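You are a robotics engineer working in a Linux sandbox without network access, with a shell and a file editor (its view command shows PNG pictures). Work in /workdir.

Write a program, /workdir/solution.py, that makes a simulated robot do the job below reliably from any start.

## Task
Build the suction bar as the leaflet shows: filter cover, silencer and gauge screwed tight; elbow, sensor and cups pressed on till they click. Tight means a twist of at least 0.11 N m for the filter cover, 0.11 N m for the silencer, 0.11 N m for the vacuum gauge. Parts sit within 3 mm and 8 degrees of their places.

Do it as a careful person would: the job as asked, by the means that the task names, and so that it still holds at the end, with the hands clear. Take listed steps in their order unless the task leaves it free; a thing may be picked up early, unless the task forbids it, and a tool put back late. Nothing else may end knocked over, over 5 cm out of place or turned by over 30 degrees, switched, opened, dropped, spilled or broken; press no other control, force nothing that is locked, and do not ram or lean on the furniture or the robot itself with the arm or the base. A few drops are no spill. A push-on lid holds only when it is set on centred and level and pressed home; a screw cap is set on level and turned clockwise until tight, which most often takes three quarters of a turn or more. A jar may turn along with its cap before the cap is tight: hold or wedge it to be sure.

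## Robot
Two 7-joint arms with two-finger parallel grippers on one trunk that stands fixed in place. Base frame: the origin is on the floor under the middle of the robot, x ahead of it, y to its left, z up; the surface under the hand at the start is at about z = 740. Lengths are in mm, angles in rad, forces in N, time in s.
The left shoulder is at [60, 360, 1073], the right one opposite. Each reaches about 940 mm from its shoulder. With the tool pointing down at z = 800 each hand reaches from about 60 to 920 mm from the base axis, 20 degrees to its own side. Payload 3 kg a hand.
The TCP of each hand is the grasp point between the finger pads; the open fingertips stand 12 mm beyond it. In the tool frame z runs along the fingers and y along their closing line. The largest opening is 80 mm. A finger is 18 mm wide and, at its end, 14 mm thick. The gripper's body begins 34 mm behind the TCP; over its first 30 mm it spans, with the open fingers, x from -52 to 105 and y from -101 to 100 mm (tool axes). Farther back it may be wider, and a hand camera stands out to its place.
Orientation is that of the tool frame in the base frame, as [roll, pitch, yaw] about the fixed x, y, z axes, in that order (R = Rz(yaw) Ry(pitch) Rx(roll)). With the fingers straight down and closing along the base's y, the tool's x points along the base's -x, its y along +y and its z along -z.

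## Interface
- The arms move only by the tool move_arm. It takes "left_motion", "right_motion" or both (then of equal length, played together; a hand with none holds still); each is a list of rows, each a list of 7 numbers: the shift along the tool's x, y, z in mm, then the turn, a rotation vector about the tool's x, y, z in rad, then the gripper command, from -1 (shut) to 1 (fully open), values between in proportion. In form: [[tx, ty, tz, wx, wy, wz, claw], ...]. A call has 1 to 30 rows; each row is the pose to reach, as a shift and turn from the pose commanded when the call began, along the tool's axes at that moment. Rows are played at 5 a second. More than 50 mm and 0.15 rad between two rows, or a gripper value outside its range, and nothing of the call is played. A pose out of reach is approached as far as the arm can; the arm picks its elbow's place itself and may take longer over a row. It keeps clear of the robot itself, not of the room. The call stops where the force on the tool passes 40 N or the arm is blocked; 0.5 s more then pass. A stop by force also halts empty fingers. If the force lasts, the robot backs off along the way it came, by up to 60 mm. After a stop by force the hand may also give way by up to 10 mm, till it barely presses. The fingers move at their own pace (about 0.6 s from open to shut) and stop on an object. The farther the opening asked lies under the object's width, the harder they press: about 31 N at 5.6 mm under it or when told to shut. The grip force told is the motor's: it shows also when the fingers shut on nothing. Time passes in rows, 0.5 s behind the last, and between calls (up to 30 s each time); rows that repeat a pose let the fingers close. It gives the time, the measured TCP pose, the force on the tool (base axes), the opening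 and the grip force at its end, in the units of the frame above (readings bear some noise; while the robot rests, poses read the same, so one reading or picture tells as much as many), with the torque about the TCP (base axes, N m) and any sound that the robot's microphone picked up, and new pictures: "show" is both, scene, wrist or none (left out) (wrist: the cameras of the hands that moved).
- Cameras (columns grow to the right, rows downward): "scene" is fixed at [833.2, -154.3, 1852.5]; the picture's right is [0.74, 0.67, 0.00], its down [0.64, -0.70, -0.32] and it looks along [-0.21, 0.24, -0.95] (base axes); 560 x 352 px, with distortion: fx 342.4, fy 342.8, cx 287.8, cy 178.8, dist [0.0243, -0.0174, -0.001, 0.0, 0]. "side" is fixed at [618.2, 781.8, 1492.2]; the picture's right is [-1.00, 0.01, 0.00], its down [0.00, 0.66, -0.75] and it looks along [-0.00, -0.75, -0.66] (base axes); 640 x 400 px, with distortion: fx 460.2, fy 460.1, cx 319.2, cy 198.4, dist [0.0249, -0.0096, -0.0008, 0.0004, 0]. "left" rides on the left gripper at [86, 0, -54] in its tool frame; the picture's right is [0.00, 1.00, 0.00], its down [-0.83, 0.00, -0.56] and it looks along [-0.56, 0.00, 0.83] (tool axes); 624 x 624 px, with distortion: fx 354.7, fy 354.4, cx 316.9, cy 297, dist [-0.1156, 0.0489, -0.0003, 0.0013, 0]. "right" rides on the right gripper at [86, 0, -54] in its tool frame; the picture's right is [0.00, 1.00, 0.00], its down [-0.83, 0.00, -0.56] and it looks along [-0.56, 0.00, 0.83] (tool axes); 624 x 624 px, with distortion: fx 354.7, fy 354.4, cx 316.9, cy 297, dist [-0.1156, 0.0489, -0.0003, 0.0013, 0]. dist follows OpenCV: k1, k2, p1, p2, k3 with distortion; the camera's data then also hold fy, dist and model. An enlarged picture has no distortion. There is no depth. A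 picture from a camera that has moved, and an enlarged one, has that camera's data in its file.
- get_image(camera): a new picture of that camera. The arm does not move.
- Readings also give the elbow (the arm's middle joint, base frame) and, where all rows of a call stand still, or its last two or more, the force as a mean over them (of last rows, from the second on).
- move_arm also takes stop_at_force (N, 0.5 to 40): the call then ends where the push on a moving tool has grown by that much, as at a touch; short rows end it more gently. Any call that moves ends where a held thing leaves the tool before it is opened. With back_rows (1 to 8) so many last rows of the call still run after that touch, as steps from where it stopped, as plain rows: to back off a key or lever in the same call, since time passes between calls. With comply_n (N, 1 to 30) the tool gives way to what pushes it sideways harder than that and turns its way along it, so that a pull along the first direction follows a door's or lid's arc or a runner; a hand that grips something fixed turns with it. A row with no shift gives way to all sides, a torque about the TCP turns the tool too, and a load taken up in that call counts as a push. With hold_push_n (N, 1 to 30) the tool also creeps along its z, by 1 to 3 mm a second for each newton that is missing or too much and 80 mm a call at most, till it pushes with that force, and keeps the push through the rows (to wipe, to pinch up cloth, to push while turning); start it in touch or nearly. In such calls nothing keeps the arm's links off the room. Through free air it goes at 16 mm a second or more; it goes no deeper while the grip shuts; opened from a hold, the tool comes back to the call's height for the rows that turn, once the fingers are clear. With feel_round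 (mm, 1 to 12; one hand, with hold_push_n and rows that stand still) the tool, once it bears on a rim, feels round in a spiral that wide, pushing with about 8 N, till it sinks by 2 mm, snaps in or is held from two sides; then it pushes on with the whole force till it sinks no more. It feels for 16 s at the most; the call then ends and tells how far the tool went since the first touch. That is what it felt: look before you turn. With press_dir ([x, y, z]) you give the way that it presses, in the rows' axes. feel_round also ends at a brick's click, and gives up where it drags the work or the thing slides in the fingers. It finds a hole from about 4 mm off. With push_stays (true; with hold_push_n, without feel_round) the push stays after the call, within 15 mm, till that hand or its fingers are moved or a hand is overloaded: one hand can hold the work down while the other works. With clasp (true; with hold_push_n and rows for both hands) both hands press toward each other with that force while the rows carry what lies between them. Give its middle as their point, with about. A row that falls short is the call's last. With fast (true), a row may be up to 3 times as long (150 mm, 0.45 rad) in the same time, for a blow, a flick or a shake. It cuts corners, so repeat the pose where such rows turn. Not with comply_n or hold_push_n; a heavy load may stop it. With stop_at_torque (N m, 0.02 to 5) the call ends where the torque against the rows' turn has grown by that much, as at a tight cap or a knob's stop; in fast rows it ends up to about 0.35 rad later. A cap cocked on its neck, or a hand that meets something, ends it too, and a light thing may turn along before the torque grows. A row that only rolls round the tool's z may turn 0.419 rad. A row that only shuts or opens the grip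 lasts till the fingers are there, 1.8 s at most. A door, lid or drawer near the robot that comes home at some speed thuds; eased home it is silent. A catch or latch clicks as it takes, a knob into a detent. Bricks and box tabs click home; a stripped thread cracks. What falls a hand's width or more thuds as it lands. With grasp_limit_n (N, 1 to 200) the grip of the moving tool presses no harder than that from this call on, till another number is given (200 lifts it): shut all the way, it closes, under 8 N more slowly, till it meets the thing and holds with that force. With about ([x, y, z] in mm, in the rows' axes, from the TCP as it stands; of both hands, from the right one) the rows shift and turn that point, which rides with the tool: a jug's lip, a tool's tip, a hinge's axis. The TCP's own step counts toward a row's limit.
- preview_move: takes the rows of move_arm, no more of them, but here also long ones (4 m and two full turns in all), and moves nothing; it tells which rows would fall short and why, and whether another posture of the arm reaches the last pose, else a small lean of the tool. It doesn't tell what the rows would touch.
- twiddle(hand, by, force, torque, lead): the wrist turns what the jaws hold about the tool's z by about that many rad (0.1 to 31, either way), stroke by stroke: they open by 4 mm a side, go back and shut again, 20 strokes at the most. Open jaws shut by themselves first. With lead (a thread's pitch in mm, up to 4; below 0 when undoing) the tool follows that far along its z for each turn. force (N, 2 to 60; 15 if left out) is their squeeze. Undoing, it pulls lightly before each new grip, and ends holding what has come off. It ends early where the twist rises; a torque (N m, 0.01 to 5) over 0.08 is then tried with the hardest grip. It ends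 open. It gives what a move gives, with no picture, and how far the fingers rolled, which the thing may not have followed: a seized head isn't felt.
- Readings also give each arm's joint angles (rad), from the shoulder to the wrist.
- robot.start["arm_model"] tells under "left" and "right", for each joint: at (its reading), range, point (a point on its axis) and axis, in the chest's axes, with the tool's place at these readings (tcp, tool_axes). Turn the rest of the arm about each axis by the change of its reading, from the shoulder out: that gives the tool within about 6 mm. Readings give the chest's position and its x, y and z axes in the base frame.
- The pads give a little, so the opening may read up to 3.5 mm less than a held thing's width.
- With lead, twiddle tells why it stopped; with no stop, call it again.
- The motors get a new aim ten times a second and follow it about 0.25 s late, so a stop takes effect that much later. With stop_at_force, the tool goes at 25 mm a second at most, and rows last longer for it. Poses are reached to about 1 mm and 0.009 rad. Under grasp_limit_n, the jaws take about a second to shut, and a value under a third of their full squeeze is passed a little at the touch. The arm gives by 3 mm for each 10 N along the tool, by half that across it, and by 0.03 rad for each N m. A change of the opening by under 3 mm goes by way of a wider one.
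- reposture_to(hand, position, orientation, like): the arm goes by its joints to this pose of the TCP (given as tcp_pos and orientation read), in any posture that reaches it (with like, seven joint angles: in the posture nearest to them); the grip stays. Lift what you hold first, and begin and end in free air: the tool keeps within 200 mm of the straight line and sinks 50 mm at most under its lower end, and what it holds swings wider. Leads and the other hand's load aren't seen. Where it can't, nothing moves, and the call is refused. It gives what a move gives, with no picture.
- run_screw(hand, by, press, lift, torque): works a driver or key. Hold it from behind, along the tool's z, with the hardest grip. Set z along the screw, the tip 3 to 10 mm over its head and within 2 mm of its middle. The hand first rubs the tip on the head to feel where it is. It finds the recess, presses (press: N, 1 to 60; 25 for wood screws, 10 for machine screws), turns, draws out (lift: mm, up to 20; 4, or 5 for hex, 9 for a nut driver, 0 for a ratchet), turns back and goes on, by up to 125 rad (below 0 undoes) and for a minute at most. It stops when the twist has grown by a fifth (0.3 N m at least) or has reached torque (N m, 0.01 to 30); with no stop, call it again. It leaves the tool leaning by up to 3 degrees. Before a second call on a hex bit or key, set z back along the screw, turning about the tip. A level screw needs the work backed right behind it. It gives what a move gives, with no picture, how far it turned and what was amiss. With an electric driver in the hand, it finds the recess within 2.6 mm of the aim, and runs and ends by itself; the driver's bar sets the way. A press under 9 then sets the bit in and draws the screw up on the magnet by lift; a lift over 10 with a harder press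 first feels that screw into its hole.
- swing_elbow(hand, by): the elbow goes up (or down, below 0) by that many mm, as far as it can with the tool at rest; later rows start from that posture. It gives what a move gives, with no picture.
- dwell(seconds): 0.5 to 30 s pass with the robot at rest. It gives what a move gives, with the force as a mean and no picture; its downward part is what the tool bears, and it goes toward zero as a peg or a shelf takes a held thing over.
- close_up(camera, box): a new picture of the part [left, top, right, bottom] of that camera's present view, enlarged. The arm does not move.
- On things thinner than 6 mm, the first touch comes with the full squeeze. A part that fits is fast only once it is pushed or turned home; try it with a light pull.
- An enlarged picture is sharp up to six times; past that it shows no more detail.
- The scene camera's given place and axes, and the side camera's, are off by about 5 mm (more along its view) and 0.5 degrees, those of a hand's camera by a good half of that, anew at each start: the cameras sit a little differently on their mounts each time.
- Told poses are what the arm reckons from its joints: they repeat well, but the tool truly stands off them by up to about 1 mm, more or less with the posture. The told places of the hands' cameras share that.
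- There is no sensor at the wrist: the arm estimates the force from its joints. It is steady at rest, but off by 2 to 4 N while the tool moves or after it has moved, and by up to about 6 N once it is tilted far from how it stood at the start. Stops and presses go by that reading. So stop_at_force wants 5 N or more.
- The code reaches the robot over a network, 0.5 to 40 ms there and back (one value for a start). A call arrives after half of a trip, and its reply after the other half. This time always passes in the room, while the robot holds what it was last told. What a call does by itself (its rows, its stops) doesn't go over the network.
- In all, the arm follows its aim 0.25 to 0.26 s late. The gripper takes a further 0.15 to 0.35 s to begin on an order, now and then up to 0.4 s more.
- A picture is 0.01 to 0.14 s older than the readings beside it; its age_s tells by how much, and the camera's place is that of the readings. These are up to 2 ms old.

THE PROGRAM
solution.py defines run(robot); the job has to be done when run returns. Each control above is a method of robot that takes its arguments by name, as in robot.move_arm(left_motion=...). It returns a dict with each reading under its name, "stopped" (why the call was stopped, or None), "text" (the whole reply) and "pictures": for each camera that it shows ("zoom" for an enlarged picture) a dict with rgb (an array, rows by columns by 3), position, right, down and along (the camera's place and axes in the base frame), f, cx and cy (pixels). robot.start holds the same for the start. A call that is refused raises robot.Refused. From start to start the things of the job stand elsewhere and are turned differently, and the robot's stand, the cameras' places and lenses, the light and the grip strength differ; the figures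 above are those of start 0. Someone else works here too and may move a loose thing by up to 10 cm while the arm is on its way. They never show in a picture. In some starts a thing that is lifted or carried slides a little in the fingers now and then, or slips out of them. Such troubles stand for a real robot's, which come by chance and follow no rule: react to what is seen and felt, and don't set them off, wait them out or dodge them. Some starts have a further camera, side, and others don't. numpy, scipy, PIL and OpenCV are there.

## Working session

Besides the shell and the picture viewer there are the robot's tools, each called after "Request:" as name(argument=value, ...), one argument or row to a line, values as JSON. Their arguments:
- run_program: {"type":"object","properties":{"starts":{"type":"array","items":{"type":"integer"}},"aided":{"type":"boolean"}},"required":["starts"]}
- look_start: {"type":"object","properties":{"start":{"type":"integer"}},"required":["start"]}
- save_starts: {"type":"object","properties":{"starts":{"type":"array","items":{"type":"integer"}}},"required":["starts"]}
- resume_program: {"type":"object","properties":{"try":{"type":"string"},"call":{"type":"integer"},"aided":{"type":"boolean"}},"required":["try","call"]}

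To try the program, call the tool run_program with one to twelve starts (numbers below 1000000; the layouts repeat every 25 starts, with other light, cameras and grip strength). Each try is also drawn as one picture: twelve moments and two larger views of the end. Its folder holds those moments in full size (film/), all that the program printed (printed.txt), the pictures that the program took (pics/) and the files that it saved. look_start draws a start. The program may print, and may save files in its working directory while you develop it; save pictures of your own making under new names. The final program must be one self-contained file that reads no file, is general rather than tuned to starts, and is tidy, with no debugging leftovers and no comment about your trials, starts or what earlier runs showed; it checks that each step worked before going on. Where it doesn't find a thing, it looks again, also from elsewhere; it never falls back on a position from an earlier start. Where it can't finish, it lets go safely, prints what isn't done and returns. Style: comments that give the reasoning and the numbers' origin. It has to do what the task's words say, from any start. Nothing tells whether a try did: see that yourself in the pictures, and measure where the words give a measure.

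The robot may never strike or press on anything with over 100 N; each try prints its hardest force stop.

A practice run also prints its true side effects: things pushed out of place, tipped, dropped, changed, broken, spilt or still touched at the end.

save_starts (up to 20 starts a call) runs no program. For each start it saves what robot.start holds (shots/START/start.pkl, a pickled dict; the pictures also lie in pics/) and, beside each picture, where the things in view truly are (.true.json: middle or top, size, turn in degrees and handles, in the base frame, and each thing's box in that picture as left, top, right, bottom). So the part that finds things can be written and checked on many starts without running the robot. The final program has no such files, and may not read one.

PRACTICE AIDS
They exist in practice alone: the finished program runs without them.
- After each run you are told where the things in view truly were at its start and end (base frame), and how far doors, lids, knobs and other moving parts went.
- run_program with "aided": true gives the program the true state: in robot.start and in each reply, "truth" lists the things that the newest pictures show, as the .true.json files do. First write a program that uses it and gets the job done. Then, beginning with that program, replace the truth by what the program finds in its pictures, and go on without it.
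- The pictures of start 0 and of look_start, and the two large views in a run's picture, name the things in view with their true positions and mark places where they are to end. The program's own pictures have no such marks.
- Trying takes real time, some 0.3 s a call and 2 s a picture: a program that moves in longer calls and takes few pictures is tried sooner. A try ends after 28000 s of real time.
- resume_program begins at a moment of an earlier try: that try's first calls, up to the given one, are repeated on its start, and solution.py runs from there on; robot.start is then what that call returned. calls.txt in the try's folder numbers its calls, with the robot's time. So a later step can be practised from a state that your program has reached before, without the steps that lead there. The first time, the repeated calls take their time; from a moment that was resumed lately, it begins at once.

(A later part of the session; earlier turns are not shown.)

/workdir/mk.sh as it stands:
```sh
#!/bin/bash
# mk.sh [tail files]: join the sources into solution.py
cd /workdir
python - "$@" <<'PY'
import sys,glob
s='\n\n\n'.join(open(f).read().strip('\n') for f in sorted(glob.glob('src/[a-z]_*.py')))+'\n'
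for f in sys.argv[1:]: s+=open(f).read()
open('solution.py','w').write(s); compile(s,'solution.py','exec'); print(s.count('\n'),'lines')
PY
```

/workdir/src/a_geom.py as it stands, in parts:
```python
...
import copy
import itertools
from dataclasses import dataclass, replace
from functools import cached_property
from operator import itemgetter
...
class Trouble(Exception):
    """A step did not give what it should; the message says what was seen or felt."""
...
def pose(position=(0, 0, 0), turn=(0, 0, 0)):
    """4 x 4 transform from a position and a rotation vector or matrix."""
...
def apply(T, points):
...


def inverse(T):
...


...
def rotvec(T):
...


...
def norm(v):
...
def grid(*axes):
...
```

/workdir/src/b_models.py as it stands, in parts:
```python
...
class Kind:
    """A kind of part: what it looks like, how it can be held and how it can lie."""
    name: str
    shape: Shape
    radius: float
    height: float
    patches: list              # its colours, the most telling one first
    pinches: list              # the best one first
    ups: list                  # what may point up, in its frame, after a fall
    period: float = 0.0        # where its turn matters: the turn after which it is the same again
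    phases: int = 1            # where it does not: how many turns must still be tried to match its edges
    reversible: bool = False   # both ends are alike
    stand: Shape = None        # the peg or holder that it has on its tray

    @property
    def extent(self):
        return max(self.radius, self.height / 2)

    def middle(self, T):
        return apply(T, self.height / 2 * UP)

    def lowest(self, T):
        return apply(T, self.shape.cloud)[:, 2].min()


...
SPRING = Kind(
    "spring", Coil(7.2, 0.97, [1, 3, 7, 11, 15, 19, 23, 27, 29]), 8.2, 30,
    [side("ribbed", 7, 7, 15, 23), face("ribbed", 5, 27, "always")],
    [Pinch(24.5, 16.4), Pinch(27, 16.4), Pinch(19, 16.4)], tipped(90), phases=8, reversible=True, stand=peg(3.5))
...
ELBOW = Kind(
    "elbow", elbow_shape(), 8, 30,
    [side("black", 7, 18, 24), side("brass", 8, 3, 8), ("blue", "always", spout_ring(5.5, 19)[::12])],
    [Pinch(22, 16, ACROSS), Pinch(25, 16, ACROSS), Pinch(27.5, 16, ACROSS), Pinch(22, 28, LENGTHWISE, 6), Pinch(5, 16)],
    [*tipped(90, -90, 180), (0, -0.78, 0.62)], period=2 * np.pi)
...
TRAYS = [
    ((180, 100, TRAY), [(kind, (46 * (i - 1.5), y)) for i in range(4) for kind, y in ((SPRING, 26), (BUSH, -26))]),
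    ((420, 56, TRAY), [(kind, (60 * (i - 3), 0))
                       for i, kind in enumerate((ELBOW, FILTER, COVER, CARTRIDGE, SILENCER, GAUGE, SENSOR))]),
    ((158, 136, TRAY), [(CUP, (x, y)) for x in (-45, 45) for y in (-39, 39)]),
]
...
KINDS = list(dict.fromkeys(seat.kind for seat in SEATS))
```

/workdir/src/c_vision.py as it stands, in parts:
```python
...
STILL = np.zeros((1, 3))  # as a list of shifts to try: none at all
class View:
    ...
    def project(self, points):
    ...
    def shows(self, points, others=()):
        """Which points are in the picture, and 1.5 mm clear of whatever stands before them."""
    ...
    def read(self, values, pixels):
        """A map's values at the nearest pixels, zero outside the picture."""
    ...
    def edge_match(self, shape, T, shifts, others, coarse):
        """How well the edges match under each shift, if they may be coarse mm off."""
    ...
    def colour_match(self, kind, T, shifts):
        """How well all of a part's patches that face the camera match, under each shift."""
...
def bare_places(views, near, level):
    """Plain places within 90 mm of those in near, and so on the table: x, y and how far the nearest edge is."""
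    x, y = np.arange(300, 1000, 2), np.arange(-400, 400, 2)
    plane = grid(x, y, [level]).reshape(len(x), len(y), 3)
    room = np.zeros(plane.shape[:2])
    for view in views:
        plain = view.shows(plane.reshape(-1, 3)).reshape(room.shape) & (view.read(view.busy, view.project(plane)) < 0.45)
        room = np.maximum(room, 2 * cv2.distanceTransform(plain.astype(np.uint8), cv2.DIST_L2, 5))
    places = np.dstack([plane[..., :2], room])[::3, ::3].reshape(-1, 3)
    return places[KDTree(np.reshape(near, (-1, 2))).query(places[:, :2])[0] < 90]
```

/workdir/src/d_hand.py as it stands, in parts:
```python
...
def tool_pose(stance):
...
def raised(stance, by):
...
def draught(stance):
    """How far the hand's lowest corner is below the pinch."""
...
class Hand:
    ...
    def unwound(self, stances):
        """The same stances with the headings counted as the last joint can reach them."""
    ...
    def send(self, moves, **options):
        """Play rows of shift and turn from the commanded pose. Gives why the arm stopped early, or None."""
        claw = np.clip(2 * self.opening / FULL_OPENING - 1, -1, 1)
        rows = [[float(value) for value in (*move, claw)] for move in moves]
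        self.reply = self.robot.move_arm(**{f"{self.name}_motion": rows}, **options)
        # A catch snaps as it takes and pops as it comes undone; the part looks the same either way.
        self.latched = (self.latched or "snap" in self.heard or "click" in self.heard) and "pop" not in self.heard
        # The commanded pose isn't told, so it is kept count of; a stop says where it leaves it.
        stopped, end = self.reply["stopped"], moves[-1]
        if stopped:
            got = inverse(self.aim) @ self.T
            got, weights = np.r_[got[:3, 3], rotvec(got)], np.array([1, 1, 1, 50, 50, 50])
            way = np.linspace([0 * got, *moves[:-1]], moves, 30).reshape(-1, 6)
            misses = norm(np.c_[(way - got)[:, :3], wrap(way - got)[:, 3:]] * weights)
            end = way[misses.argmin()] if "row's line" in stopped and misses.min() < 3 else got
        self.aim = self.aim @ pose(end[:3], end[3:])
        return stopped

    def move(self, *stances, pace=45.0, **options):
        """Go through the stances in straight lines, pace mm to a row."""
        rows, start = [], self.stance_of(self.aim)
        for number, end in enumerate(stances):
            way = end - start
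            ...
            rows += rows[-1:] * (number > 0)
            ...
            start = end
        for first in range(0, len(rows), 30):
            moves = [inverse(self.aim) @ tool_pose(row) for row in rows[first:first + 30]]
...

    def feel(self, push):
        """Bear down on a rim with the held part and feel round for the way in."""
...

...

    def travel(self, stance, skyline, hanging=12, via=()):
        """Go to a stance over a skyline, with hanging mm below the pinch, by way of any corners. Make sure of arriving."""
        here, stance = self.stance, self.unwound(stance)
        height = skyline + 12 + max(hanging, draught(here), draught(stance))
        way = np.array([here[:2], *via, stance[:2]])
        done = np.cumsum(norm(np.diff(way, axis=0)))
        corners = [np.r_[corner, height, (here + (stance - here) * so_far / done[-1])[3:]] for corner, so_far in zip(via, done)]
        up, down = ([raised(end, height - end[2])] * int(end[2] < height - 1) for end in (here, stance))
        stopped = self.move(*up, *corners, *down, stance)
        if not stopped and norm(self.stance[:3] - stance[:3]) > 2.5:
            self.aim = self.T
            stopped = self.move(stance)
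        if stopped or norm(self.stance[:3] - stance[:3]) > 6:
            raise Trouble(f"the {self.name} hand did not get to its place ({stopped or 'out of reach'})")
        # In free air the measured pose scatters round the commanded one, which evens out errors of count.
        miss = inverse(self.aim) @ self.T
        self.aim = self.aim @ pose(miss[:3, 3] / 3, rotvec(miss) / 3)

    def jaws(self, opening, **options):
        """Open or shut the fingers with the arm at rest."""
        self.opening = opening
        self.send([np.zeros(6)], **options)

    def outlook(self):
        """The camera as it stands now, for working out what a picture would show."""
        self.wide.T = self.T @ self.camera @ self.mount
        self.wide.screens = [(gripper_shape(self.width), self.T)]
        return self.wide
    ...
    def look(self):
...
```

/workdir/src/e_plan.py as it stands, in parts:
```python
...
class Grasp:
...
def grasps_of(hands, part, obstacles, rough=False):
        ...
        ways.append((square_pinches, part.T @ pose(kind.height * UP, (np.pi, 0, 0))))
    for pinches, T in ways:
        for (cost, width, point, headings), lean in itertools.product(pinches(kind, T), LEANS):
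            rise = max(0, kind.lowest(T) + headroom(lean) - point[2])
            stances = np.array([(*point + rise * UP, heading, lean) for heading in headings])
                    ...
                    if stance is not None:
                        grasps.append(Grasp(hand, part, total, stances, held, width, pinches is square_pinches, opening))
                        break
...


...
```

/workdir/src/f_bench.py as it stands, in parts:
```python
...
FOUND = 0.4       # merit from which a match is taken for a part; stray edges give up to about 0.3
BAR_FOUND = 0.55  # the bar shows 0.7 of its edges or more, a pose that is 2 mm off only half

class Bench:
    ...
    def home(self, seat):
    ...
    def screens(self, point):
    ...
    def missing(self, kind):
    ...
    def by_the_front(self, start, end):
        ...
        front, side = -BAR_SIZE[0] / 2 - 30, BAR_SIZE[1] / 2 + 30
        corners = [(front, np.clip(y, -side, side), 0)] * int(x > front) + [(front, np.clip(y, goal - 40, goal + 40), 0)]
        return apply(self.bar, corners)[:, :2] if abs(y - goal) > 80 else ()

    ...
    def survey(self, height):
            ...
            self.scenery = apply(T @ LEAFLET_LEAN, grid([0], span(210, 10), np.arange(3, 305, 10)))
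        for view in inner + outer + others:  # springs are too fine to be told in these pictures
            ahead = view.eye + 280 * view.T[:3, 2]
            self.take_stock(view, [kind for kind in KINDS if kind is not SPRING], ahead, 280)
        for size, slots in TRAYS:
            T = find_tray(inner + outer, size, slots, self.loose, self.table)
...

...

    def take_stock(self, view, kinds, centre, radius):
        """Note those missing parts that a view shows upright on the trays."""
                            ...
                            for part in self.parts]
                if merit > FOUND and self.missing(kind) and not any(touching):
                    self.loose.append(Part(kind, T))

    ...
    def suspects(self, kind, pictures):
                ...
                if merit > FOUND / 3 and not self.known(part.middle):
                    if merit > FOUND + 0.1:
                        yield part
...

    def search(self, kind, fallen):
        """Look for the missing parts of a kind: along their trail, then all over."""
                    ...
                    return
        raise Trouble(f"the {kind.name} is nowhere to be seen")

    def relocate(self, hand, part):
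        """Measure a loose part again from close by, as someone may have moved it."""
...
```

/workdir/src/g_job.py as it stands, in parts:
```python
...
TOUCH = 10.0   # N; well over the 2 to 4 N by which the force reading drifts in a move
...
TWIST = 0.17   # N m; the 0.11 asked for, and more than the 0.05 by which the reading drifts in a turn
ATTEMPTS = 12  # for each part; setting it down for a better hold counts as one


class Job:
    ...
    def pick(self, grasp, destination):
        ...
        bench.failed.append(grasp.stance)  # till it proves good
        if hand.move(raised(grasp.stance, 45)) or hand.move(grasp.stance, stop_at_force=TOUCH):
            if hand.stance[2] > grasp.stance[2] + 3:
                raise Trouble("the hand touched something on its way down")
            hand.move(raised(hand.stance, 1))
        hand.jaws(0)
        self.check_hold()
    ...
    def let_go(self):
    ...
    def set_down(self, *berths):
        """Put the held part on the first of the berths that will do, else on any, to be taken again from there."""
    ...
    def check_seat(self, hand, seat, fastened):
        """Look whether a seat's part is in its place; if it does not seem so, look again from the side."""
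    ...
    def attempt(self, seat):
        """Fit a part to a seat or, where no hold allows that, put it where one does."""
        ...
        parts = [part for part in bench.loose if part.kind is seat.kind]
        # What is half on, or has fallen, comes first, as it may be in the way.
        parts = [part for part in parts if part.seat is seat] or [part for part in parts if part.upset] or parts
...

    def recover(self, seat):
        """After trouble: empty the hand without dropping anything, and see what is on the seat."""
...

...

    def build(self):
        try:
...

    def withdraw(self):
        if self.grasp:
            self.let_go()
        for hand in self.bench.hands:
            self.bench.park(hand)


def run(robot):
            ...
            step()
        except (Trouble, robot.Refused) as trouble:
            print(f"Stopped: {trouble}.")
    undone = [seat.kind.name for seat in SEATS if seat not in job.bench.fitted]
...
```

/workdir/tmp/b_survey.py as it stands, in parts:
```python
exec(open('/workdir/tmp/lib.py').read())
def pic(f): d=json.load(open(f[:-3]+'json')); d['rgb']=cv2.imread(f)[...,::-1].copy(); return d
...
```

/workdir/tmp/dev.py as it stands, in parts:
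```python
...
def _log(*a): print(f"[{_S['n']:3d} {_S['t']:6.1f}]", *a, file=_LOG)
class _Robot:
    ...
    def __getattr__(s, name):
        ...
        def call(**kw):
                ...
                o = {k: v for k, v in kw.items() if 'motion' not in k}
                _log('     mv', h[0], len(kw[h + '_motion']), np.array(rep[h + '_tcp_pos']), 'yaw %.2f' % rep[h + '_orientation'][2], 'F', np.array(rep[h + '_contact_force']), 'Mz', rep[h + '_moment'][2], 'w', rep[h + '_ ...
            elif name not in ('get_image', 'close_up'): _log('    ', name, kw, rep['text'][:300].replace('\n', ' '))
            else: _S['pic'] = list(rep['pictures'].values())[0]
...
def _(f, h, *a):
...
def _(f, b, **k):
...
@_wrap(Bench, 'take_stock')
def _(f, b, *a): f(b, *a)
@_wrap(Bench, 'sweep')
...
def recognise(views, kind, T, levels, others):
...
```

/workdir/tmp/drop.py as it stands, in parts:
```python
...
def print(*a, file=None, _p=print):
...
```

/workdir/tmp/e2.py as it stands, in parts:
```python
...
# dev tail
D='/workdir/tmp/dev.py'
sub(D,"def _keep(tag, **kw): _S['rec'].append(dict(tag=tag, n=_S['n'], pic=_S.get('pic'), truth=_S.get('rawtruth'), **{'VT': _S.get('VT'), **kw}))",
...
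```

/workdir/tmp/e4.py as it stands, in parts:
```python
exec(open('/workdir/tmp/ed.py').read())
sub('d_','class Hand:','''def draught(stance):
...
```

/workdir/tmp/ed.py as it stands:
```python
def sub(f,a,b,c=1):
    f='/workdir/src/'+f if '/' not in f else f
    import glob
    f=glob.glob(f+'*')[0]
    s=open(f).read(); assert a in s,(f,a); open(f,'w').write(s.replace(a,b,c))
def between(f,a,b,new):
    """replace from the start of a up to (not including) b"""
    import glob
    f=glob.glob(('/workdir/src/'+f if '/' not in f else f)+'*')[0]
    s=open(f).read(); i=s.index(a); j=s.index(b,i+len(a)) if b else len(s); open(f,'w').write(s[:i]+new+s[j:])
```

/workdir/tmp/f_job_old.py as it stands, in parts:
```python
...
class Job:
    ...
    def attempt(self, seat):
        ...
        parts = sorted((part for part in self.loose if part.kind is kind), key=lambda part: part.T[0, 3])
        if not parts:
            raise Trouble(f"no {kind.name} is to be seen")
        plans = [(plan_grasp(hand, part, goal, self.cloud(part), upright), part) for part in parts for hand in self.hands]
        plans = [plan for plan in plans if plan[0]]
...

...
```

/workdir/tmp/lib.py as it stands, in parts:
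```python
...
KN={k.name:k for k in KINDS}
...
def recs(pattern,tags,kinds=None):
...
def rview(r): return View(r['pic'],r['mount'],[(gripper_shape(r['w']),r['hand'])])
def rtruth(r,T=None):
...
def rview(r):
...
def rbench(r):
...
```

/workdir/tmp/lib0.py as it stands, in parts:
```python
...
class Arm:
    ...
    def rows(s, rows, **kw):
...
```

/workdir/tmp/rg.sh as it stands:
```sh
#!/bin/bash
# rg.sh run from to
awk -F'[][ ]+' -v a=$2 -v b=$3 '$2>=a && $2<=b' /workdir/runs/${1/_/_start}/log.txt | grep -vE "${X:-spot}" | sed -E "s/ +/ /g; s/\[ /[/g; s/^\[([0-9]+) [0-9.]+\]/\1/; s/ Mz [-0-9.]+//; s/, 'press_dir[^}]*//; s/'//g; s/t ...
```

```bash
cd /workdir && cat > tmp/b_ident.py <<'E'
exec(open('/workdir/tmp/lib.py').read())
for r in recs(sys.argv[1],('ident',),sys.argv[2:] or None):
    k=KN[r['kind']]; V=[rview(v) for v in r['views']]; r['bar']=r['state']['bar']; b=rbench(r); b.loose=[p for p in b.loose if p.kind is not k]; t=rtruth(r); t0=time.time()
    m,T=recognise(V,k,r['T0'],b.levels,b.screens(k.middle(r['T0'])))
    print(r['run'],r['n'],k.name,'%.2f -> %.2f'%(r['merit'],m),t and np.array(t['centre'])-6*T[:3,1]*(k is ELBOW)-k.middle(T),'%.0fs'%(time.time()-t0),'col',np.array([v.colour_match(k,T,STILL)[0] for v in V]),'edge',np.array([v.edge_match(k.shape,T,STILL,(),.3)[0] for v in V]),flush=True)
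E
(OMP_NUM_THREADS=1 python tmp/b_ident.py '028*' elbow > tmp/o1.txt 2>&1 &  OMP_NUM_THREADS=1 python tmp/b_survey.py '025_start3[2-9]' > tmp/o2.txt 2>&1; wait); cat tmp/o1.txt; grep -vE '^    (left|right|err)' tmp/o2.txt | sed 's/np.float64//g'
```

```text
028_44 791 elbow 0.56 -> 0.66 [ 0.19  0.63 -0.3 ] 24s col [0.77 1.   0.73] edge [0.72 0.57 0.67]
028_44 809 elbow 0.45 -> 0.67 [ 0.55  0.34 -0.45] 27s col [0.62 0.82 1.  ] edge [0.32 0.69 0.75]
028_44 830 elbow 0.54 -> 0.71 [ 0.93  0.86 -0.19] 19s col [0.75 0.78 1.  ] edge [0.51 0.82 0.81]
028_44 855 elbow 0.55 -> 0.73 [ 0.21  0.41 -0.2 ] 20s col [0.75 0.78 1.  ] edge [0.72 0.8  0.77]
028_44 876 elbow 0.57 -> 0.72 [ 0.46  0.92 -0.55] 18s col [0.73 0.78 1.  ] edge [0.49 0.8  0.82]
028_45 906 elbow 0.68 -> 0.74 [ 0.3  -0.31  0.5 ] 23s col [0.75 1.   1.  ] edge [0.66 0.67 0.78]
028_45 924 elbow 0.43 -> 0.77 [0.11 0.71 0.27] 15s col [0.92 1.   0.87] edge [0.68 0.66 0.77]
028_45 947 elbow 0.61 -> 0.84 [0.29 0.05 0.89] 20s col [0.98 1.   0.85] edge [0.87 0.52 0.84]
/025_start32 27s [810.46  49.96 738.96] -0.0019 missing ['spring'] 2496
    true min [((0.36), 'elbow'), ((0.42), 'bush'), ((0.55), 'cup'), ((0.55), 'gauge')] false max [((0.26), 'cup'), ((0.27), 'filter'), ((0.28), 'gauge'), ((0.42), 'filter')]
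/025_start33 30s [810.53  49.24 740.  ] 0.0001 missing ['spring'] 2496
    true min [((0.54), 'elbow'), ((0.57), 'gauge'), ((0.59), 'cup'), ((0.6), 'cup')] false max [((0.21), 'gauge'), ((0.22), 'filter'), ((0.23), 'filter'), ((0.24), 'sensor')]
/025_start34 33s [810.35  49.75 739.34] -0.0016 missing ['spring'] 2496
    true min [((0.09), 'cup'), ((0.56), 'elbow'), ((0.57), 'cup'), ((0.57), 'gauge')] false max [((0.19), 'filter'), ((0.21), 'bush'), ((0.22), 'gauge'), ((0.23), 'filter')]
/025_start35 34s [810.63  49.18 738.94] -0.0035 missing ['spring'] 2496
    true min [((0.54), 'bush'), ((0.55), 'cup'), ((0.55), 'elbow'), ((0.55), 'gauge')] false max [((0.22), 'gauge'), ((0.23), 'filter'), ((0.26), 'filter'), ((0.3), 'filter')]
/025_start36 27s [810.07  50.54 739.48] 0.0018 missing ['spring'] 2496
    true min [((0.53), 'gauge'), ((0.57), 'elbow'), ((0.58), 'cup'), ((0.58), 'silencer')] false max [((0.29), 'sensor'), ((0.3), 'filter'), ((0.31), 'gauge'), ((0.35), 'filter')]
/025_start37 36s [810.14  49.88 738.8 ] -0.0011 missing ['spring'] 2496
    true min [((0.56), 'elbow'), ((0.61), 'gauge'), ((0.62), 'silencer'), ((0.63), 'cup')] false max [((0.31), 'filter'), ((0.32), 'filter'), ((0.33), 'filter'), ((0.33), 'sensor')]
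/025_start39 32s [809.68  50.52 738.85] 0.0035 missing ['spring'] 2496
    true min [((0.5), 'gauge'), ((0.53), 'elbow'), ((0.55), 'cup'), ((0.57), 'cup')] false max [((0.2), 'filter'), ((0.21), 'bush'), ((0.22), 'filter'), ((0.26), 'filter')]
```

```bash
cd /workdir && cp -r src tmp/src_028 && python - <<'E'
exec(open('tmp/ed.py').read())
sub('d_','''    @property
    def stance(self):
''','''    @property
    def fell_short(self):
        return "out of reach" in self.reply["text"]

    @property
    def stance(self):
''')
sub('d_','''        # The commanded pose isn't told, so it is kept count of; a stop says where it leaves it.
        stopped, end = self.reply["stopped"], moves[-1]
        if stopped:
''','''        # The commanded pose isn't told, so it is kept count of. A call that ends early leaves it
        # where the tool is, unless it says that it is on the rows' line.
        stopped, end = self.reply["stopped"], moves[-1]
        if stopped or self.fell_short:
''')
sub('d_','''"row's line" in stopped and''','''"row's line" in str(stopped) and''')
between('d_','''        for first in range(0, len(rows), 30):''','''    def feel(''','''        for first in range(0, len(rows), 26):
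            moves = [inverse(self.aim) @ tool_pose(row) for row in rows[first:first + 26]]
            moves = [np.r_[move[:3, 3], rotvec(move)] for move in moves]
            # A tool that has come to stand askew needs some more rows to get back on the line.
            count = int(max(norm(moves[0][:3]) / 49, norm(moves[0][3:]) / 0.149)) + 1
            if self.send([moves[0] * i / count for i in range(1, count)] + moves, **options) or self.fell_short:
                break
        return self.reply["stopped"]

''')
between('d_','''    def travel(''','''    def jaws(''','''    def travel(self, stance, skyline, hanging=12, via=()):
        """Go to a stance over a skyline, with hanging mm below the pinch, and by way of any corners."""
        stance = self.unwound(stance)
        for leeway in (2.5, 2.5, 6):
            here = self.stance
            height = skyline + 12 + max(hanging, draught(here), draught(stance))
            done = np.cumsum(norm(np.diff([here[:2], *via, stance[:2]], axis=0)))
            corners = [np.r_[corner, height, (here + (stance - here) * so_far / done[-1])[3:]]
                       for corner, so_far in zip(via, done)]
            up, down = ([raised(end, height - end[2])] * int(end[2] < height - 1) for end in (here, stance))
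            beside = done[-1] < 6 and norm((stance - here)[3:]) < 0.1
            if self.move(*([] if beside else up + corners + down), stance):
                raise Trouble(f"the {self.name} hand was stopped on its way ({self.reply['stopped']})")
            self.lift_elbow()
            # In free air the measured pose scatters round the commanded one, which evens out errors of count.
            miss, via = inverse(self.aim) @ self.T, ()
            self.aim = self.aim @ pose(miss[:3, 3] / 3, rotvec(miss) / 3)
            if norm((self.stance - stance) * (1, 1, 1, 50, 50)) < leeway:
                return
        raise Trouble(f"the {self.name} hand does not reach its place")

    def lift_elbow(self):
        """From move to move the elbow drifts out to the side, till joints run into their limits."""
        if self.fell_short or abs(self.reply[f"{self.name}_joint angles"][2]) > 0.5:
            self.reply = self.robot.swing_elbow(hand=self.name, by=400)  # as high as it goes

''')
sub('g_','''        if hand.move(raised(grasp.stance, 45)) or hand.move(grasp.stance, stop_at_force=TOUCH):
            if hand.stance[2] > grasp.stance[2] + 3:
                raise Trouble("the hand touched something on its way down")
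            hand.move(raised(hand.stance, 1))
''','''        touched = hand.move(raised(grasp.stance, 45)) or hand.move(grasp.stance, stop_at_force=TOUCH)
        if hand.stance[2] > grasp.stance[2] + 3:
            raise Trouble("the hand does not get down to it")
        if touched:
            hand.move(raised(hand.stance, 1))
''')
sub('g_','''        # What is half on, or has fallen''','''        if not parts:
            raise Trouble("it is nowhere to be seen")
        # What is half on, or has fallen''')
between('g_','''    def recover(''','''    def build(''','''    def empty_hand(self):
        """Break off a step without dropping anything."""
        bench, grasp = self.bench, self.grasp
        hand, part = grasp.hand, grasp.part
        # A move ends where the part leaves the fingers.
        bench.trail[part.kind] = [part.middle if hand.opening else hand.stance[:3]]
        if grasp.firm and part.seat is None:
            try:
                self.set_down()
            except Trouble:
                if grasp.firm:
                    hand.move(raised(hand.stance, bench.table - hand.stance[2]), stop_at_force=TOUCH)
        if self.grasp:
            self.let_go()

    def recover(self, seat):
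        """After trouble: empty the hand and, if it was at the seat, see what is on that."""
        hand = self.grasp.hand
        self.empty_hand()
        if norm(hand.stance[:2] - self.bench.home(seat)[:2, 3]) < 20:
            self.check_seat(hand, seat, fastened=seat.joint == "slide")

    def complete(self, seat):
        """Keep at a seat till it has its part, as the later steps build on it."""
        bench, kind, troubles = self.bench, seat.kind, Counter()
        for number in range(ATTEMPTS):
            try:
                if self.grasp:
                    self.recover(seat)
                if bench.missing(kind):
                    bench.search(kind, fallen=number > 0)
                if seat not in bench.fitted:
                    self.attempt(seat)
            except (Trouble, self.robot.Refused) as trouble:
                print(f"Trouble with the {kind.name}: {trouble}.")
                troubles[str(trouble)] += 1
            if seat in bench.fitted:
                bench.failed.clear()
                return
            if REPEATS in troubles.values():
                break
        raise Trouble(f"the {kind.name} could not be fitted")

''')
sub('g_','''        if self.grasp:
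            self.let_go()
        for hand in''','''        if self.grasp:
            self.empty_hand()
        for hand in''')
sub('g_','''counts as one
''','''counts as one
REPEATS = 4    # the very same trouble so many times over is taken to be past curing
''')
sub('g_','''        except (Trouble, robot.Refused) as trouble:
            print(f"Stopped''','''        except Exception as trouble:  # whatever it is, the hands have to be emptied and cleared
            print(f"Stopped''')
sub('a_','import itertools\n','import itertools\nfrom collections import Counter\n')
sub('f_','''                    return
        raise Trouble(f"the {kind.name} is nowhere to be seen")
''','''                    return
''')
sub('f_','def take_stock(self, view, kinds, centre, radius):','def take_stock(self, view, kinds, centre, radius, least=FOUND):')
sub('f_','if merit > FOUND and self.missing(kind) and not any(touching)','if merit > least and self.missing(kind) and not any(touching)')
between('f_','''        for view in inner + outer + others:''','''        for size, slots in TRAYS:''','''        # Springs are too fine to be told in these pictures; they and what is doubtful wait for a closer look.
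        for view in inner + outer + others:
            ahead = view.eye + 280 * view.T[:3, 2]
            self.take_stock(view, [kind for kind in KINDS if kind is not SPRING], ahead, 280, least=CLEAR)
''')
sub('f_','merit > FOUND + 0.1','merit > CLEAR')
sub('f_','''BAR_FOUND = 0.55''','''CLEAR = 0.5       # merit that leaves no doubt, even in a coarse picture
BAR_FOUND = 0.55''')
sub('f_','''        corners = [(front, np.clip(y, -side, side), 0)] * int(x > front) + [(front, np.clip(y, goal - 40, goal + 40), 0)]
        return apply(self.bar, corners)[:, :2] if abs(y - goal) > 80 else ()''','''        corners = [np.clip(y, -side, side)] * int(x > front) + [np.clip(y, goal - 40, goal + 40)]
        return apply(self.bar, grid([front], corners, [0]))[:, :2] if abs(y - goal) > 80 else ()''')
sub('e_','''                        grasps.append(Grasp(hand, part, total, stances, held, width, pinches is square_pinches, opening))''','''                        grasps.append(Grasp(hand, part, total, stances, held, width, square, opening))''')
sub('e_','''    for pinches, T in ways:
''','''    for pinches, T in ways:
        square = pinches is square_pinches
''')
sub('c_','''        plain = view.shows(plane.reshape(-1, 3)).reshape(room.shape) & (view.read(view.busy, view.project(plane)) < 0.45)
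''','''        shown = view.shows(plane.reshape(-1, 3)).reshape(room.shape)
        plain = shown & (view.read(view.busy, view.project(plane)) < 0.45)
''')
sub('/workdir/tmp/dev.py',"""def _(f, b, *a): f(b, *a)""","""def _(f, b, *a, **k): f(b, *a, **k)""")
sub('/workdir/tmp/dev.py',"""'Mz', rep""","""'J3 %.2f' % rep[h + '_joint angles'][2], 'SHORT' * ('out of reach' in rep['text']), 'Mz', rep""")
sub('/workdir/tmp/dev.py',"""            elif name not in""","""            elif name == 'swing_elbow': _log('     swing', kw['hand'][0], np.array(rep[kw['hand'] + '_tcp_pos']), 'J3 %.2f' % rep[kw['hand'] + '_joint angles'][2], 'w', rep[kw['hand'] + '_gripper_width'], rep[kw['hand'] + '_gripper_force'], rep['stopped'] or '')
            elif name not in""")
E
./mk.sh && python tmp/lint.py | grep -v arity; cat tmp/sum.py; ./mk.sh tmp/dev.py
```

```text
2015 lines
foreign attrs ['Refused', 'as_matrix', 'as_rotvec', 'close_up', 'get_image', 'move_arm', 'normal', 'query', 'start', 'swing_elbow', 'x']
import sys,glob,re
for d in sorted(glob.glob(f'/workdir/runs/{sys.argv[1]}')):
    L=open(d+'/log.txt').read().splitlines(); out=[]
    for l in L:
        n=l[1:5].strip().split()[0] if l.startswith('[') else ''
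        m=re.search(r'RELOC (\w+) ([\d.]+)',l)
        if m and float(m[2])<.55: out.append(f'{n}:R-{m[1]}{m[2]}')
        m=re.search(r'HELD (\w+) .* q ([-\d.]+)',l)
        if m and float(m[2])<.72: out.append(f'{n}:H-{m[1]}{m[2]}')
        m=re.search(r'LBAR q ([\d.]+)',l)
        if m and float(m[1])<.68: out.append(f'{n}:B{m[1]}')
        m=re.search(r'SEATED (\w+) (\w+) q ([-\d.]+)',l)
        if m and (m[2]!='True' or float(m[3])<(.55 if m[1]=='spring' else .66)): out.append(f'{n}:S-{m[1]}{m[2][0]}{m[3]}')
        m=re.search(r'(RELOC|HELD) (\w+) .*TRUE d \[(.*?)\]',l)
        if m and max(abs(float(v)) for v in m[3].split())>2.5: out.append(f'{n}:ERR-{m[1][0]}-{m[2]}[{" ".join(m[3].split())}]')
        m=re.search(r'HEARD (.*)',l)
        if m and m[1]!='snap': out.append(f'{n}:{m[1].upper()}')
        m=re.search(r'IDENT (\w+) ([\d.]+)',l)
        if m: out.append(f'{n}:I-{m[1][:4]}{m[2]}')
        if 'TROUBLE' in l and 'purpose' not in l: out.append(f'{n}:T')
        if 'GAVE UP' in l: out.append(f'{n}:GAVEUP')
        if ' DOWN ' in l: out.append(f'{n}:down')
        if 'feel_round' in l: out.append(f'{n}:feel')
        if 'STOP' in l and not re.search('changed by|torque|twist|feel_round',l): out.append(f"{n}:STOP({l.split('STOP')[1][:30].strip()})")
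    print(d.split('/')[-1].replace('start',''),'snaps',sum('HEARD snap' in l for l in L),re.sub(r'\.\d+','',L[-1])[-32:],' '.join(out))
2156 lines
```

Request:
run_program(
  starts=[46,47,48,49,69,70],
  aided=true,
)

```text
start 46: the program ran to its end; ended at 720 s after 449 calls; force stops 0; side effects: none; picture: runs/031_start46/film.png
truly, at the start (base frame, mm): coil spring middle [679.0, 409.0, 763.0], turned -99.0 degrees; brass bush middle [671.0, 358.0, 757.0], turned -99.0 degrees; coil spring middle [724.0, 402.0, 763.0], turned -99.0 degrees; brass bush middle [716.0, 351.0, 757.0], turned -99.0 degrees; coil spring middle [770.0, 395.0, 763.0], turned -99.0 degrees; brass bush middle [762.0, 344.0, 757.0], turned -99.0 degrees; coil spring middle [815.0, 388.0, 763.0], turned -99.0 degrees; brass bush middle [807.0, 337.0, 757.0], turned -99.0 degrees; white filter middle [646.0, 183.0, 761.0], turned -90.0 degrees; ejector cartridge middle [645.0, 63.0, 766.0], turned -90.0 degrees; suction cup middle [677.0, -245.0, 765.0], turned -103.0 degrees; suction cup middle [764.0, -265.0, 765.0], turned -103.0 degrees; suction cup middle [659.0, -321.0, 765.0], turned -103.0 degrees; suction cup middle [746.0, -341.0, 765.0], turned -103.0 degrees; air elbow middle [647.0, 249.0, 763.0], turned -90.0 degrees; filter cover middle [646.0, 123.0, 769.0], turned -90.0 degrees
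truly, at the end (base frame, mm): coil spring middle [834.0, 185.0, 789.0], turned -119.0 degrees; brass bush middle [834.0, 186.0, 813.0], turned -59.0 degrees; coil spring middle [834.0, 95.0, 789.0], turned -120.0 degrees; brass bush middle [834.0, 95.0, 813.0], turned -119.0 degrees; coil spring middle [834.0, 5.0, 789.0], turned -129.0 degrees; brass bush middle [834.0, 5.0, 813.0], turned -119.0 degrees; coil spring middle [835.0, -86.0, 789.0], turned -129.0 degrees; brass bush middle [834.0, -86.0, 813.0], turned -128.0 degrees; white filter middle [788.0, 132.0, 793.0], turned -121.0 degrees; ejector cartridge middle [788.0, 50.0, 788.0], turned -101.0 degrees; suction cup middle [834.0, 5.0, 840.0], turned -84.0 degrees; suction cup middle [834.0, 186.0, 840.0], turned -46.0 degrees; suction cup middle [834.0, -86.0, 840.0], turned -83.0 degrees; suction cup middle [834.0, 95.0, 840.0], turned -93.0 degrees; air elbow middle [788.0, 206.0, 785.0], turned -90.0 degrees; filter cover middle [788.0, 132.0, 792.0], turned 103.0 degrees
The suction bar is built.

start 47: the program ran to its end; ended at 761 s after 465 calls; force stops 0; side effects: none; picture: runs/031_start47/film.png
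truly, at the start (base frame, mm): brass bush middle [733.0, 326.0, 757.0], turned -79.0 degrees; coil spring middle [768.0, 386.0, 763.0], turned -79.0 degrees; brass bush middle [778.0, 335.0, 757.0], turned -79.0 degrees; coil spring middle [814.0, 395.0, 763.0], turned -79.0 degrees; brass bush middle [824.0, 344.0, 757.0], turned -79.0 degrees; coil spring middle [859.0, 404.0, 763.0], turned -79.0 degrees; brass bush middle [869.0, 353.0, 757.0], turned -79.0 degrees; white filter middle [692.0, 163.0, 761.0], turned -98.0 degrees; ejector cartridge middle [675.0, 44.0, 766.0], turned -98.0 degrees; suction cup middle [710.0, -282.0, 765.0], turned -53.0 degrees; suction cup middle [782.0, -228.0, 765.0], turned -53.0 degrees; suction cup middle [757.0, -344.0, 765.0], turned -53.0 degrees; suction cup middle [829.0, -290.0, 765.0], turned -53.0 degrees; air elbow middle [701.0, 228.0, 763.0], turned -98.0 degrees; filter cover middle [683.0, 103.0, 769.0], turned -98.0 degrees; silencer middle [667.0, -16.0, 767.0], turned -98.0 degrees
truly, at the end (base frame, mm): coil spring middle [834.0, 185.0, 789.0], turned -88.0 degrees; brass bush middle [834.0, 185.0, 813.0], turned -88.0 degrees; coil spring middle [834.0, 95.0, 789.0], turned -99.0 degrees; brass bush middle [834.0, 95.0, 813.0], turned -99.0 degrees; coil spring middle [834.0, 4.0, 789.0], turned -109.0 degrees; brass bush middle [834.0, 5.0, 813.0], turned -99.0 degrees; coil spring middle [833.0, -86.0, 789.0], turned -118.0 degrees; brass bush middle [834.0, -86.0, 813.0], turned -119.0 degrees; white filter middle [788.0, 132.0, 793.0], turned -129.0 degrees; ejector cartridge middle [788.0, 50.0, 788.0], turned -108.0 degrees; suction cup middle [834.0, -86.0, 840.0], turned -43.0 degrees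; suction cup middle [834.0, 95.0, 840.0], turned 3.0 degrees; suction cup middle [834.0, 4.0, 840.0], turned -33.0 degrees; suction cup middle [834.0, 185.0, 840.0], turned -22.0 degrees; air elbow middle [788.0, 206.0, 785.0], turned -90.0 degrees; filter cover middle [788.0, 132.0, 792.0], turned 105.0 degrees
Trouble with the cup: it has moved too far in the fingers.
The suction bar is built.

start 48: the program ran to its end; ended at 723 s after 450 calls; force stops 0; side effects: none; picture: runs/031_start48/film.png
truly, at the start (base frame, mm): coil spring middle [636.0, 383.0, 763.0], turned -93.0 degrees; brass bush middle [634.0, 331.0, 757.0], turned -93.0 degrees; coil spring middle [682.0, 381.0, 763.0], turned -93.0 degrees; brass bush middle [680.0, 329.0, 757.0], turned -93.0 degrees; coil spring middle [728.0, 379.0, 763.0], turned -93.0 degrees; brass bush middle [726.0, 327.0, 757.0], turned -93.0 degrees; coil spring middle [774.0, 376.0, 763.0], turned -93.0 degrees; brass bush middle [772.0, 324.0, 757.0], turned -93.0 degrees; white filter middle [686.0, 171.0, 761.0], turned -94.0 degrees; ejector cartridge middle [678.0, 51.0, 766.0], turned -94.0 degrees; suction cup middle [686.0, -252.0, 765.0], turned -92.0 degrees; suction cup middle [776.0, -256.0, 765.0], turned -92.0 degrees; suction cup middle [683.0, -330.0, 765.0], turned -92.0 degrees; suction cup middle [773.0, -334.0, 765.0], turned -92.0 degrees; air elbow middle [691.0, 237.0, 763.0], turned -94.0 degrees; filter cover middle [682.0, 111.0, 769.0], turned -94.0 degrees
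truly, at the end (base frame, mm): coil spring middle [834.0, 185.0, 789.0], turned -103.0 degrees; brass bush middle [834.0, 185.0, 813.0], turned -103.0 degrees; coil spring middle [834.0, 94.0, 789.0], turned -113.0 degrees; brass bush middle [834.0, 95.0, 813.0], turned -102.0 degrees; coil spring middle [833.0, 4.0, 789.0], turned -123.0 degrees; brass bush middle [834.0, 4.0, 813.0], turned -112.0 degrees; coil spring middle [833.0, -86.0, 789.0], turned -122.0 degrees; brass bush middle [834.0, -86.0, 813.0], turned -122.0 degrees; white filter middle [788.0, 132.0, 793.0], turned -125.0 degrees; ejector cartridge middle [788.0, 49.0, 788.0], turned -94.0 degrees; suction cup middle [834.0, 4.0, 840.0], turned -73.0 degrees; suction cup middle [834.0, 185.0, 840.0], turned -56.0 degrees; suction cup middle [834.0, -86.0, 840.0], turned -72.0 degrees; suction cup middle [834.0, 95.0, 840.0], turned -93.0 degrees; air elbow middle [788.0, 206.0, 785.0], turned -90.0 degrees; filter cover middle [788.0, 132.0, 792.0], turned 99.0 degrees
The suction bar is built.

start 49: the program ran to its end; ended at 741 s after 461 calls; force stops 0; side effects: none; picture: runs/031_start49/film.png
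truly, at the start (base frame, mm): coil spring middle [763.0, 372.0, 763.0], turned -80.0 degrees; brass bush middle [772.0, 321.0, 757.0], turned -80.0 degrees; coil spring middle [808.0, 380.0, 763.0], turned -80.0 degrees; brass bush middle [817.0, 329.0, 757.0], turned -80.0 degrees; coil spring middle [853.0, 388.0, 763.0], turned -80.0 degrees; brass bush middle [862.0, 337.0, 757.0], turned -80.0 degrees; coil spring middle [899.0, 396.0, 763.0], turned -80.0 degrees; brass bush middle [908.0, 345.0, 757.0], turned -80.0 degrees; white filter middle [640.0, 193.0, 761.0], turned -90.0 degrees; ejector cartridge middle [641.0, 73.0, 766.0], turned -90.0 degrees; suction cup middle [708.0, -206.0, 765.0], turned -93.0 degrees; suction cup middle [798.0, -210.0, 765.0], turned -93.0 degrees; suction cup middle [704.0, -284.0, 765.0], turned -93.0 degrees; suction cup middle [794.0, -288.0, 765.0], turned -93.0 degrees; air elbow middle [639.0, 259.0, 763.0], turned -90.0 degrees; filter cover middle [640.0, 133.0, 769.0], turned -90.0 degrees
truly, at the end (base frame, mm): coil spring middle [834.0, 185.0, 789.0], turned -84.0 degrees; brass bush middle [834.0, 185.0, 813.0], turned -90.0 degrees; coil spring middle [834.0, 95.0, 789.0], turned -99.0 degrees; brass bush middle [834.0, 95.0, 813.0], turned -110.0 degrees; coil spring middle [834.0, 5.0, 789.0], turned -109.0 degrees; brass bush middle [834.0, 4.0, 813.0], turned -109.0 degrees; coil spring middle [834.0, -86.0, 789.0], turned -110.0 degrees; brass bush middle [834.0, -86.0, 813.0], turned -130.0 degrees; white filter middle [788.0, 132.0, 793.0], turned -120.0 degrees; ejector cartridge middle [788.0, 50.0, 788.0], turned -90.0 degrees; suction cup middle [834.0, 4.0, 840.0], turned -83.0 degrees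; suction cup middle [834.0, 185.0, 840.0], turned -52.0 degrees; suction cup middle [834.0, -86.0, 840.0], turned -63.0 degrees; suction cup middle [834.0, 95.0, 840.0], turned -93.0 degrees; air elbow middle [788.0, 206.0, 785.0], turned -90.0 degrees; filter cover middle [788.0, 132.0, 792.0], turned 103.0 degrees
The suction bar is built.

start 69: the program ran to its end; ended at 724 s after 448 calls; force stops 0; side effects: none; picture: runs/031_start69/film.png
truly, at the start (base frame, mm): coil spring middle [743.0, 344.0, 763.0], turned -82.0 degrees; brass bush middle [750.0, 293.0, 757.0], turned -82.0 degrees; coil spring middle [789.0, 350.0, 763.0], turned -82.0 degrees; brass bush middle [796.0, 299.0, 757.0], turned -82.0 degrees; coil spring middle [834.0, 357.0, 763.0], turned -82.0 degrees; brass bush middle [841.0, 305.0, 757.0], turned -82.0 degrees; coil spring middle [880.0, 363.0, 763.0], turned -82.0 degrees; brass bush middle [887.0, 312.0, 757.0], turned -82.0 degrees; white filter middle [649.0, 198.0, 761.0], turned -96.0 degrees; ejector cartridge middle [636.0, 78.0, 766.0], turned -96.0 degrees; suction cup middle [742.0, -238.0, 765.0], turned -126.0 degrees; suction cup middle [815.0, -290.0, 765.0], turned -126.0 degrees; suction cup middle [697.0, -301.0, 765.0], turned -126.0 degrees; suction cup middle [770.0, -354.0, 765.0], turned -126.0 degrees; air elbow middle [657.0, 263.0, 763.0], turned -96.0 degrees; filter cover middle [643.0, 138.0, 769.0], turned -96.0 degrees
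truly, at the end (base frame, mm): coil spring middle [835.0, 186.0, 789.0], turned -91.0 degrees; brass bush middle [834.0, 186.0, 813.0], turned -53.0 degrees; coil spring middle [834.0, 95.0, 789.0], turned -101.0 degrees; brass bush middle [834.0, 95.0, 813.0], turned -61.0 degrees; coil spring middle [834.0, 5.0, 789.0], turned -103.0 degrees; brass bush middle [834.0, 5.0, 813.0], turned -142.0 degrees; coil spring middle [833.0, -85.0, 789.0], turned -110.0 degrees; brass bush middle [834.0, -85.0, 813.0], turned -152.0 degrees; white filter middle [788.0, 132.0, 793.0], turned -130.0 degrees; ejector cartridge middle [788.0, 50.0, 788.0], turned -96.0 degrees; suction cup middle [834.0, 5.0, 840.0], turned -106.0 degrees; suction cup middle [834.0, 186.0, 840.0], turned -85.0 degrees; suction cup middle [834.0, -86.0, 840.0], turned -115.0 degrees; suction cup middle [834.0, 95.0, 840.0], turned -96.0 degrees; air elbow middle [788.0, 206.0, 785.0], turned -90.0 degrees; filter cover middle [788.0, 132.0, 792.0], turned 97.0 degrees
The suction bar is built.

start 70: the program ran to its end; ended at 734 s after 448 calls; force stops 0; side effects: none; picture: runs/031_start70/film.png
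truly, at the start (base frame, mm): coil spring middle [682.0, 329.0, 763.0], turned -62.0 degrees; brass bush middle [706.0, 283.0, 757.0], turned -62.0 degrees; coil spring middle [722.0, 350.0, 763.0], turned -62.0 degrees; brass bush middle [747.0, 305.0, 757.0], turned -62.0 degrees; coil spring middle [763.0, 372.0, 763.0], turned -62.0 degrees; brass bush middle [787.0, 326.0, 757.0], turned -62.0 degrees; coil spring middle [804.0, 394.0, 763.0], turned -62.0 degrees; brass bush middle [828.0, 348.0, 757.0], turned -62.0 degrees; white filter middle [638.0, 131.0, 761.0], turned -87.0 degrees; ejector cartridge middle [645.0, 11.0, 766.0], turned -87.0 degrees; suction cup middle [798.0, -216.0, 765.0], turned -113.0 degrees; suction cup middle [881.0, -251.0, 765.0], turned -113.0 degrees; suction cup middle [768.0, -288.0, 765.0], turned -113.0 degrees; suction cup middle [850.0, -323.0, 765.0], turned -113.0 degrees; air elbow middle [635.0, 197.0, 763.0], turned -87.0 degrees; filter cover middle [642.0, 71.0, 769.0], turned -87.0 degrees
truly, at the end (base frame, mm): coil spring middle [834.0, 185.0, 789.0], turned -72.0 degrees; brass bush middle [834.0, 185.0, 813.0], turned -45.0 degrees; coil spring middle [834.0, 95.0, 789.0], turned -72.0 degrees; brass bush middle [834.0, 95.0, 813.0], turned -72.0 degrees; coil spring middle [834.0, 4.0, 789.0], turned -101.0 degrees; brass bush middle [834.0, 5.0, 813.0], turned -82.0 degrees; coil spring middle [833.0, -87.0, 789.0], turned -85.0 degrees; brass bush middle [833.0, -86.0, 813.0], turned -102.0 degrees; white filter middle [788.0, 131.0, 793.0], turned -79.0 degrees; ejector cartridge middle [788.0, 50.0, 788.0], turned -97.0 degrees; suction cup middle [834.0, 4.0, 840.0], turned -103.0 degrees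; suction cup middle [834.0, 185.0, 840.0], turned -72.0 degrees; suction cup middle [834.0, -86.0, 840.0], turned -103.0 degrees; suction cup middle [834.0, 95.0, 840.0], turned -93.0 degrees; air elbow middle [788.0, 206.0, 785.0], turned -90.0 degrees; filter cover middle [788.0, 132.0, 792.0], turned 117.0 degrees
The suction bar is built.
```

```bash
cd /workdir; python tmp/sum.py '031*'; grep -c swing.[rl] runs/031*/log.txt; grep -c SHORT runs/031*/log.txt; n=$(grep TROUBLE runs/031_start47/log.txt | head -1 | awk -F'[][ ]+' '{print $2}'); X='spot' W=150 tmp/rg.sh 031_47 $((n-11)) $((n+22))
```

```text
031_46 snaps 6 [449  720] END cpu 99 MB 414 334:feel 427:down
031_47 snaps 6 [465  760] END cpu 104 MB 396 288:feel 341:feel 408:T 412:down 417:R-cup0.51 444:down
031_48 snaps 6 [450  722] END cpu 97 MB 416 173:B0.67 281:B0.64 341:feel 428:down
031_49 snaps 6 [461  740] END cpu 96 MB 414 73:ERR-R-spring[0.4 -1. 2.8] 191:feel 345:feel 439:down
031_69 snaps 6 [448  724] END cpu 99 MB 411 132:ERR-R-bush[-0.7 0.8 -3.2] 275:B0.67 280:feel 427:down
031_70 snaps 6 [448  733] END cpu 101 MB 399 252:feel 341:feel 426:down
runs/031_start46/log.txt:7
runs/031_start47/log.txt:6
runs/031_start48/log.txt:8
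runs/031_start49/log.txt:7
runs/031_start69/log.txt:5
runs/031_start70/log.txt:5
runs/031_start46/log.txt:0
runs/031_start47/log.txt:0
runs/031_start48/log.txt:0
runs/031_start49/log.txt:0
runs/031_start69/log.txt:0
runs/031_start70/log.txt:0
397 mv r 1 [833.2 3.7 857.7] yaw -2.61 F [-1.8 0.1 2.7] J3 0.13 w 59.5 0.1 {grasp_limit_n: 200} 
398 mv r 3 [833.3 3.6 896.8] yaw -2.61 F [-1.5 0.9 1.6] J3 0.14 w 59.5 0.2 
399 SEATED cup True q 0.75 [0.2 -0.6 0.6] tilt 0.1 TRUE d [-0.5 -0.1 0.4] tilt 0 vs 0
399 == SEAT 17 cup
399 PLAN right cost 7.4 [782.7 -228.3 779.7] [-10. -35.] w 52+14 uplean -35
400 mv r 9 [780.2 -227.9 833.5] yaw 2.96 F [-2.8 -0.3 4.3] J3 -0.41 w 65.5 0.1 
401 RELOC cup 0.76 [782.2 -228.6 765. ] [-0.5 -0.3 0.8 0. 0.1 -3.7] TRUE d [-0.2 0.6 0. ] tilt 0 vs 0
402 mv r 1 [780. -228.6 827.7] yaw 2.96 F [-2. -0.7 4. ] J3 -0.40 w 65.5 0.1 
403 mv r 2 [780.1 -228.3 783. ] yaw 2.96 F [-1.1 0.4 3. ] J3 -0.40 w 65.5 0.1 {@force: 10.0} 
404 mv r 1 [780. -228.3 783.2] yaw 2.96 F [-1. 0.1 2.8] J3 -0.40 w 49.5 42.2 
405 mv r 2 [779.8 -228.6 807.3] yaw 2.96 F [-1.7 0.2 1.9] J3 -0.40 w 49.5 41.8 
406 mv r 18 [832.7 93.3 879. ] yaw -2.44 F [-0.1 0.5 2.1] J3 0.27 w 49.5 41.1 
407 LBAR q 0.83 [-0.2 -0.2 0.7 -0.1 0.4 -0.1]
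408 HELD cup tool d [4.4 2.2 -1.2] swing -0.5 q 0.76 5s TRUE d [-0.8 0.1 -1.2] tilt 4 vs 3
408 TROUBLE it has moved too far in the fingers
409 HELD cup tool d [0. -0. -0.] swing -0.0 q 0.79 1s TRUE d [-0.8 0.1 -2.2] tilt 4 vs 3
410 mv r 16 [596.7 3.3 827.2] yaw -2.48 F [-2. -0.7 3.7] J3 0.05 w 49.5 40.9 
411 mv r 1 [597.3 3.1 782. ] yaw -2.48 F [-1.2 -1.7 0.7] J3 0.02 w 49.5 41.1 {@force: 10.0} 
412 mv r 5 [597.2 3. 777.5] yaw -2.48 F [-1.3 -2. 1.2] J3 0.02 w 49.5 41.2 {@force: 7.0} STOP F 
412 DOWN [594. 1.7 757.9] s6 [37.7 -30.8]
413 mv r 1 [597.1 3. 777.5] yaw -2.48 F [-1.2 -1.5 0.4] J3 0.02 w 59.5 0.0 {grasp_limit_n: 200} 
414 mv r 3 [597. 2.9 816.6] yaw -2.48 F [-0.4 -0.6 0.1] J3 0.04 w 59.5 0.1 
414 == SEAT 17 cup
414 PLAN left cost 0.7 [595.7 1.6 773.3] [-200. 18.] w 52+14 uplean 24
415 mv r 15 [560.3 -478.7 984.8] yaw 2.97 F [0.3 -1. 2. ] J3 -0.10 w 59.5 0.1 
416 mv l 14 [594.2 1.5 827.7] yaw -0.35 F [0.5 2.4 -1.9] J3 0.35 w 66.0 0.1 
417 RELOC cup 0.51 [591.5 2.1 756.7] [-0.6 0.3 -1.3 -3.6 -5.7 -60.5] TRUE d [0.5 -0.1 0.3] tilt 0 vs 0
418 mv l 2 [590.2 2.4 821.5] yaw -0.53 F [0.1 2.3 1.1] J3 0.50 w 66.0 0.0 
419 mv l 1 [589.8 2.6 776.2] yaw -0.53 F [-1.6 1.3 0.8] J3 0.42 w 66.0 0.0 {@force: 10.0} 
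420 mv l 1 [589.8 2.6 776.1] yaw -0.53 F [-1.3 1.1 1.2] J3 0.42 w 50.2 41.7 
421 mv l 2 [588.7 2.6 801.3] yaw -0.53 F [0.6 0.7 -1.6] J3 0.46 w 50.2 41.7 
422 mv l 14 [831.7 95.3 878.6] yaw -0.35 F [-0.1 2.1 0.1] J3 0.50 w 50.2 41.9 
423 swing l [831.7 96.3 878.6] J3 0.36 w 50.2 42.2 
424 LBAR q 0.92 [-0.1 0.5 -1.1 -0.1 0.3 0.1]
425 HELD cup tool d [-0. 0.1 -0.3] swing -0.1 q 0.92 1s TRUE d [0.8 0.2 0.5] tilt 0 vs 0
426 mv l 1 [832. 96.1 872.7] yaw -0.35 F [-0.6 0.6 0.8] J3 0.36 w 50.2 42.0 
427 mv l 8 [832. 95.5 861.8] yaw -0.35 F [1. 3.6 2.2] J3 0.36 w 50.2 42.2 {@force: 10.0} 
428 mv l 5 [832.3 95.4 858.4] yaw -0.35 F [0.9 3.5 9.7] J3 0.32 w 50.2 42.0 {@force: 14.0} HEARD snap
428 SET foot-home [0.4 -0.2 -0.1] [-199.8 12.1]
429 mv l 1 [832.4 95.3 858.4] yaw -0.35 F [-1.3 4.2 7.2] J3 0.32 w 50.2 42.2 
430 mv l 1 [832.5 95.3 858. ] yaw -0.34 F [-1.4 3.8 6.3] J3 0.33 w 51.2 5.8 {grasp_limit_n: 3} 
```

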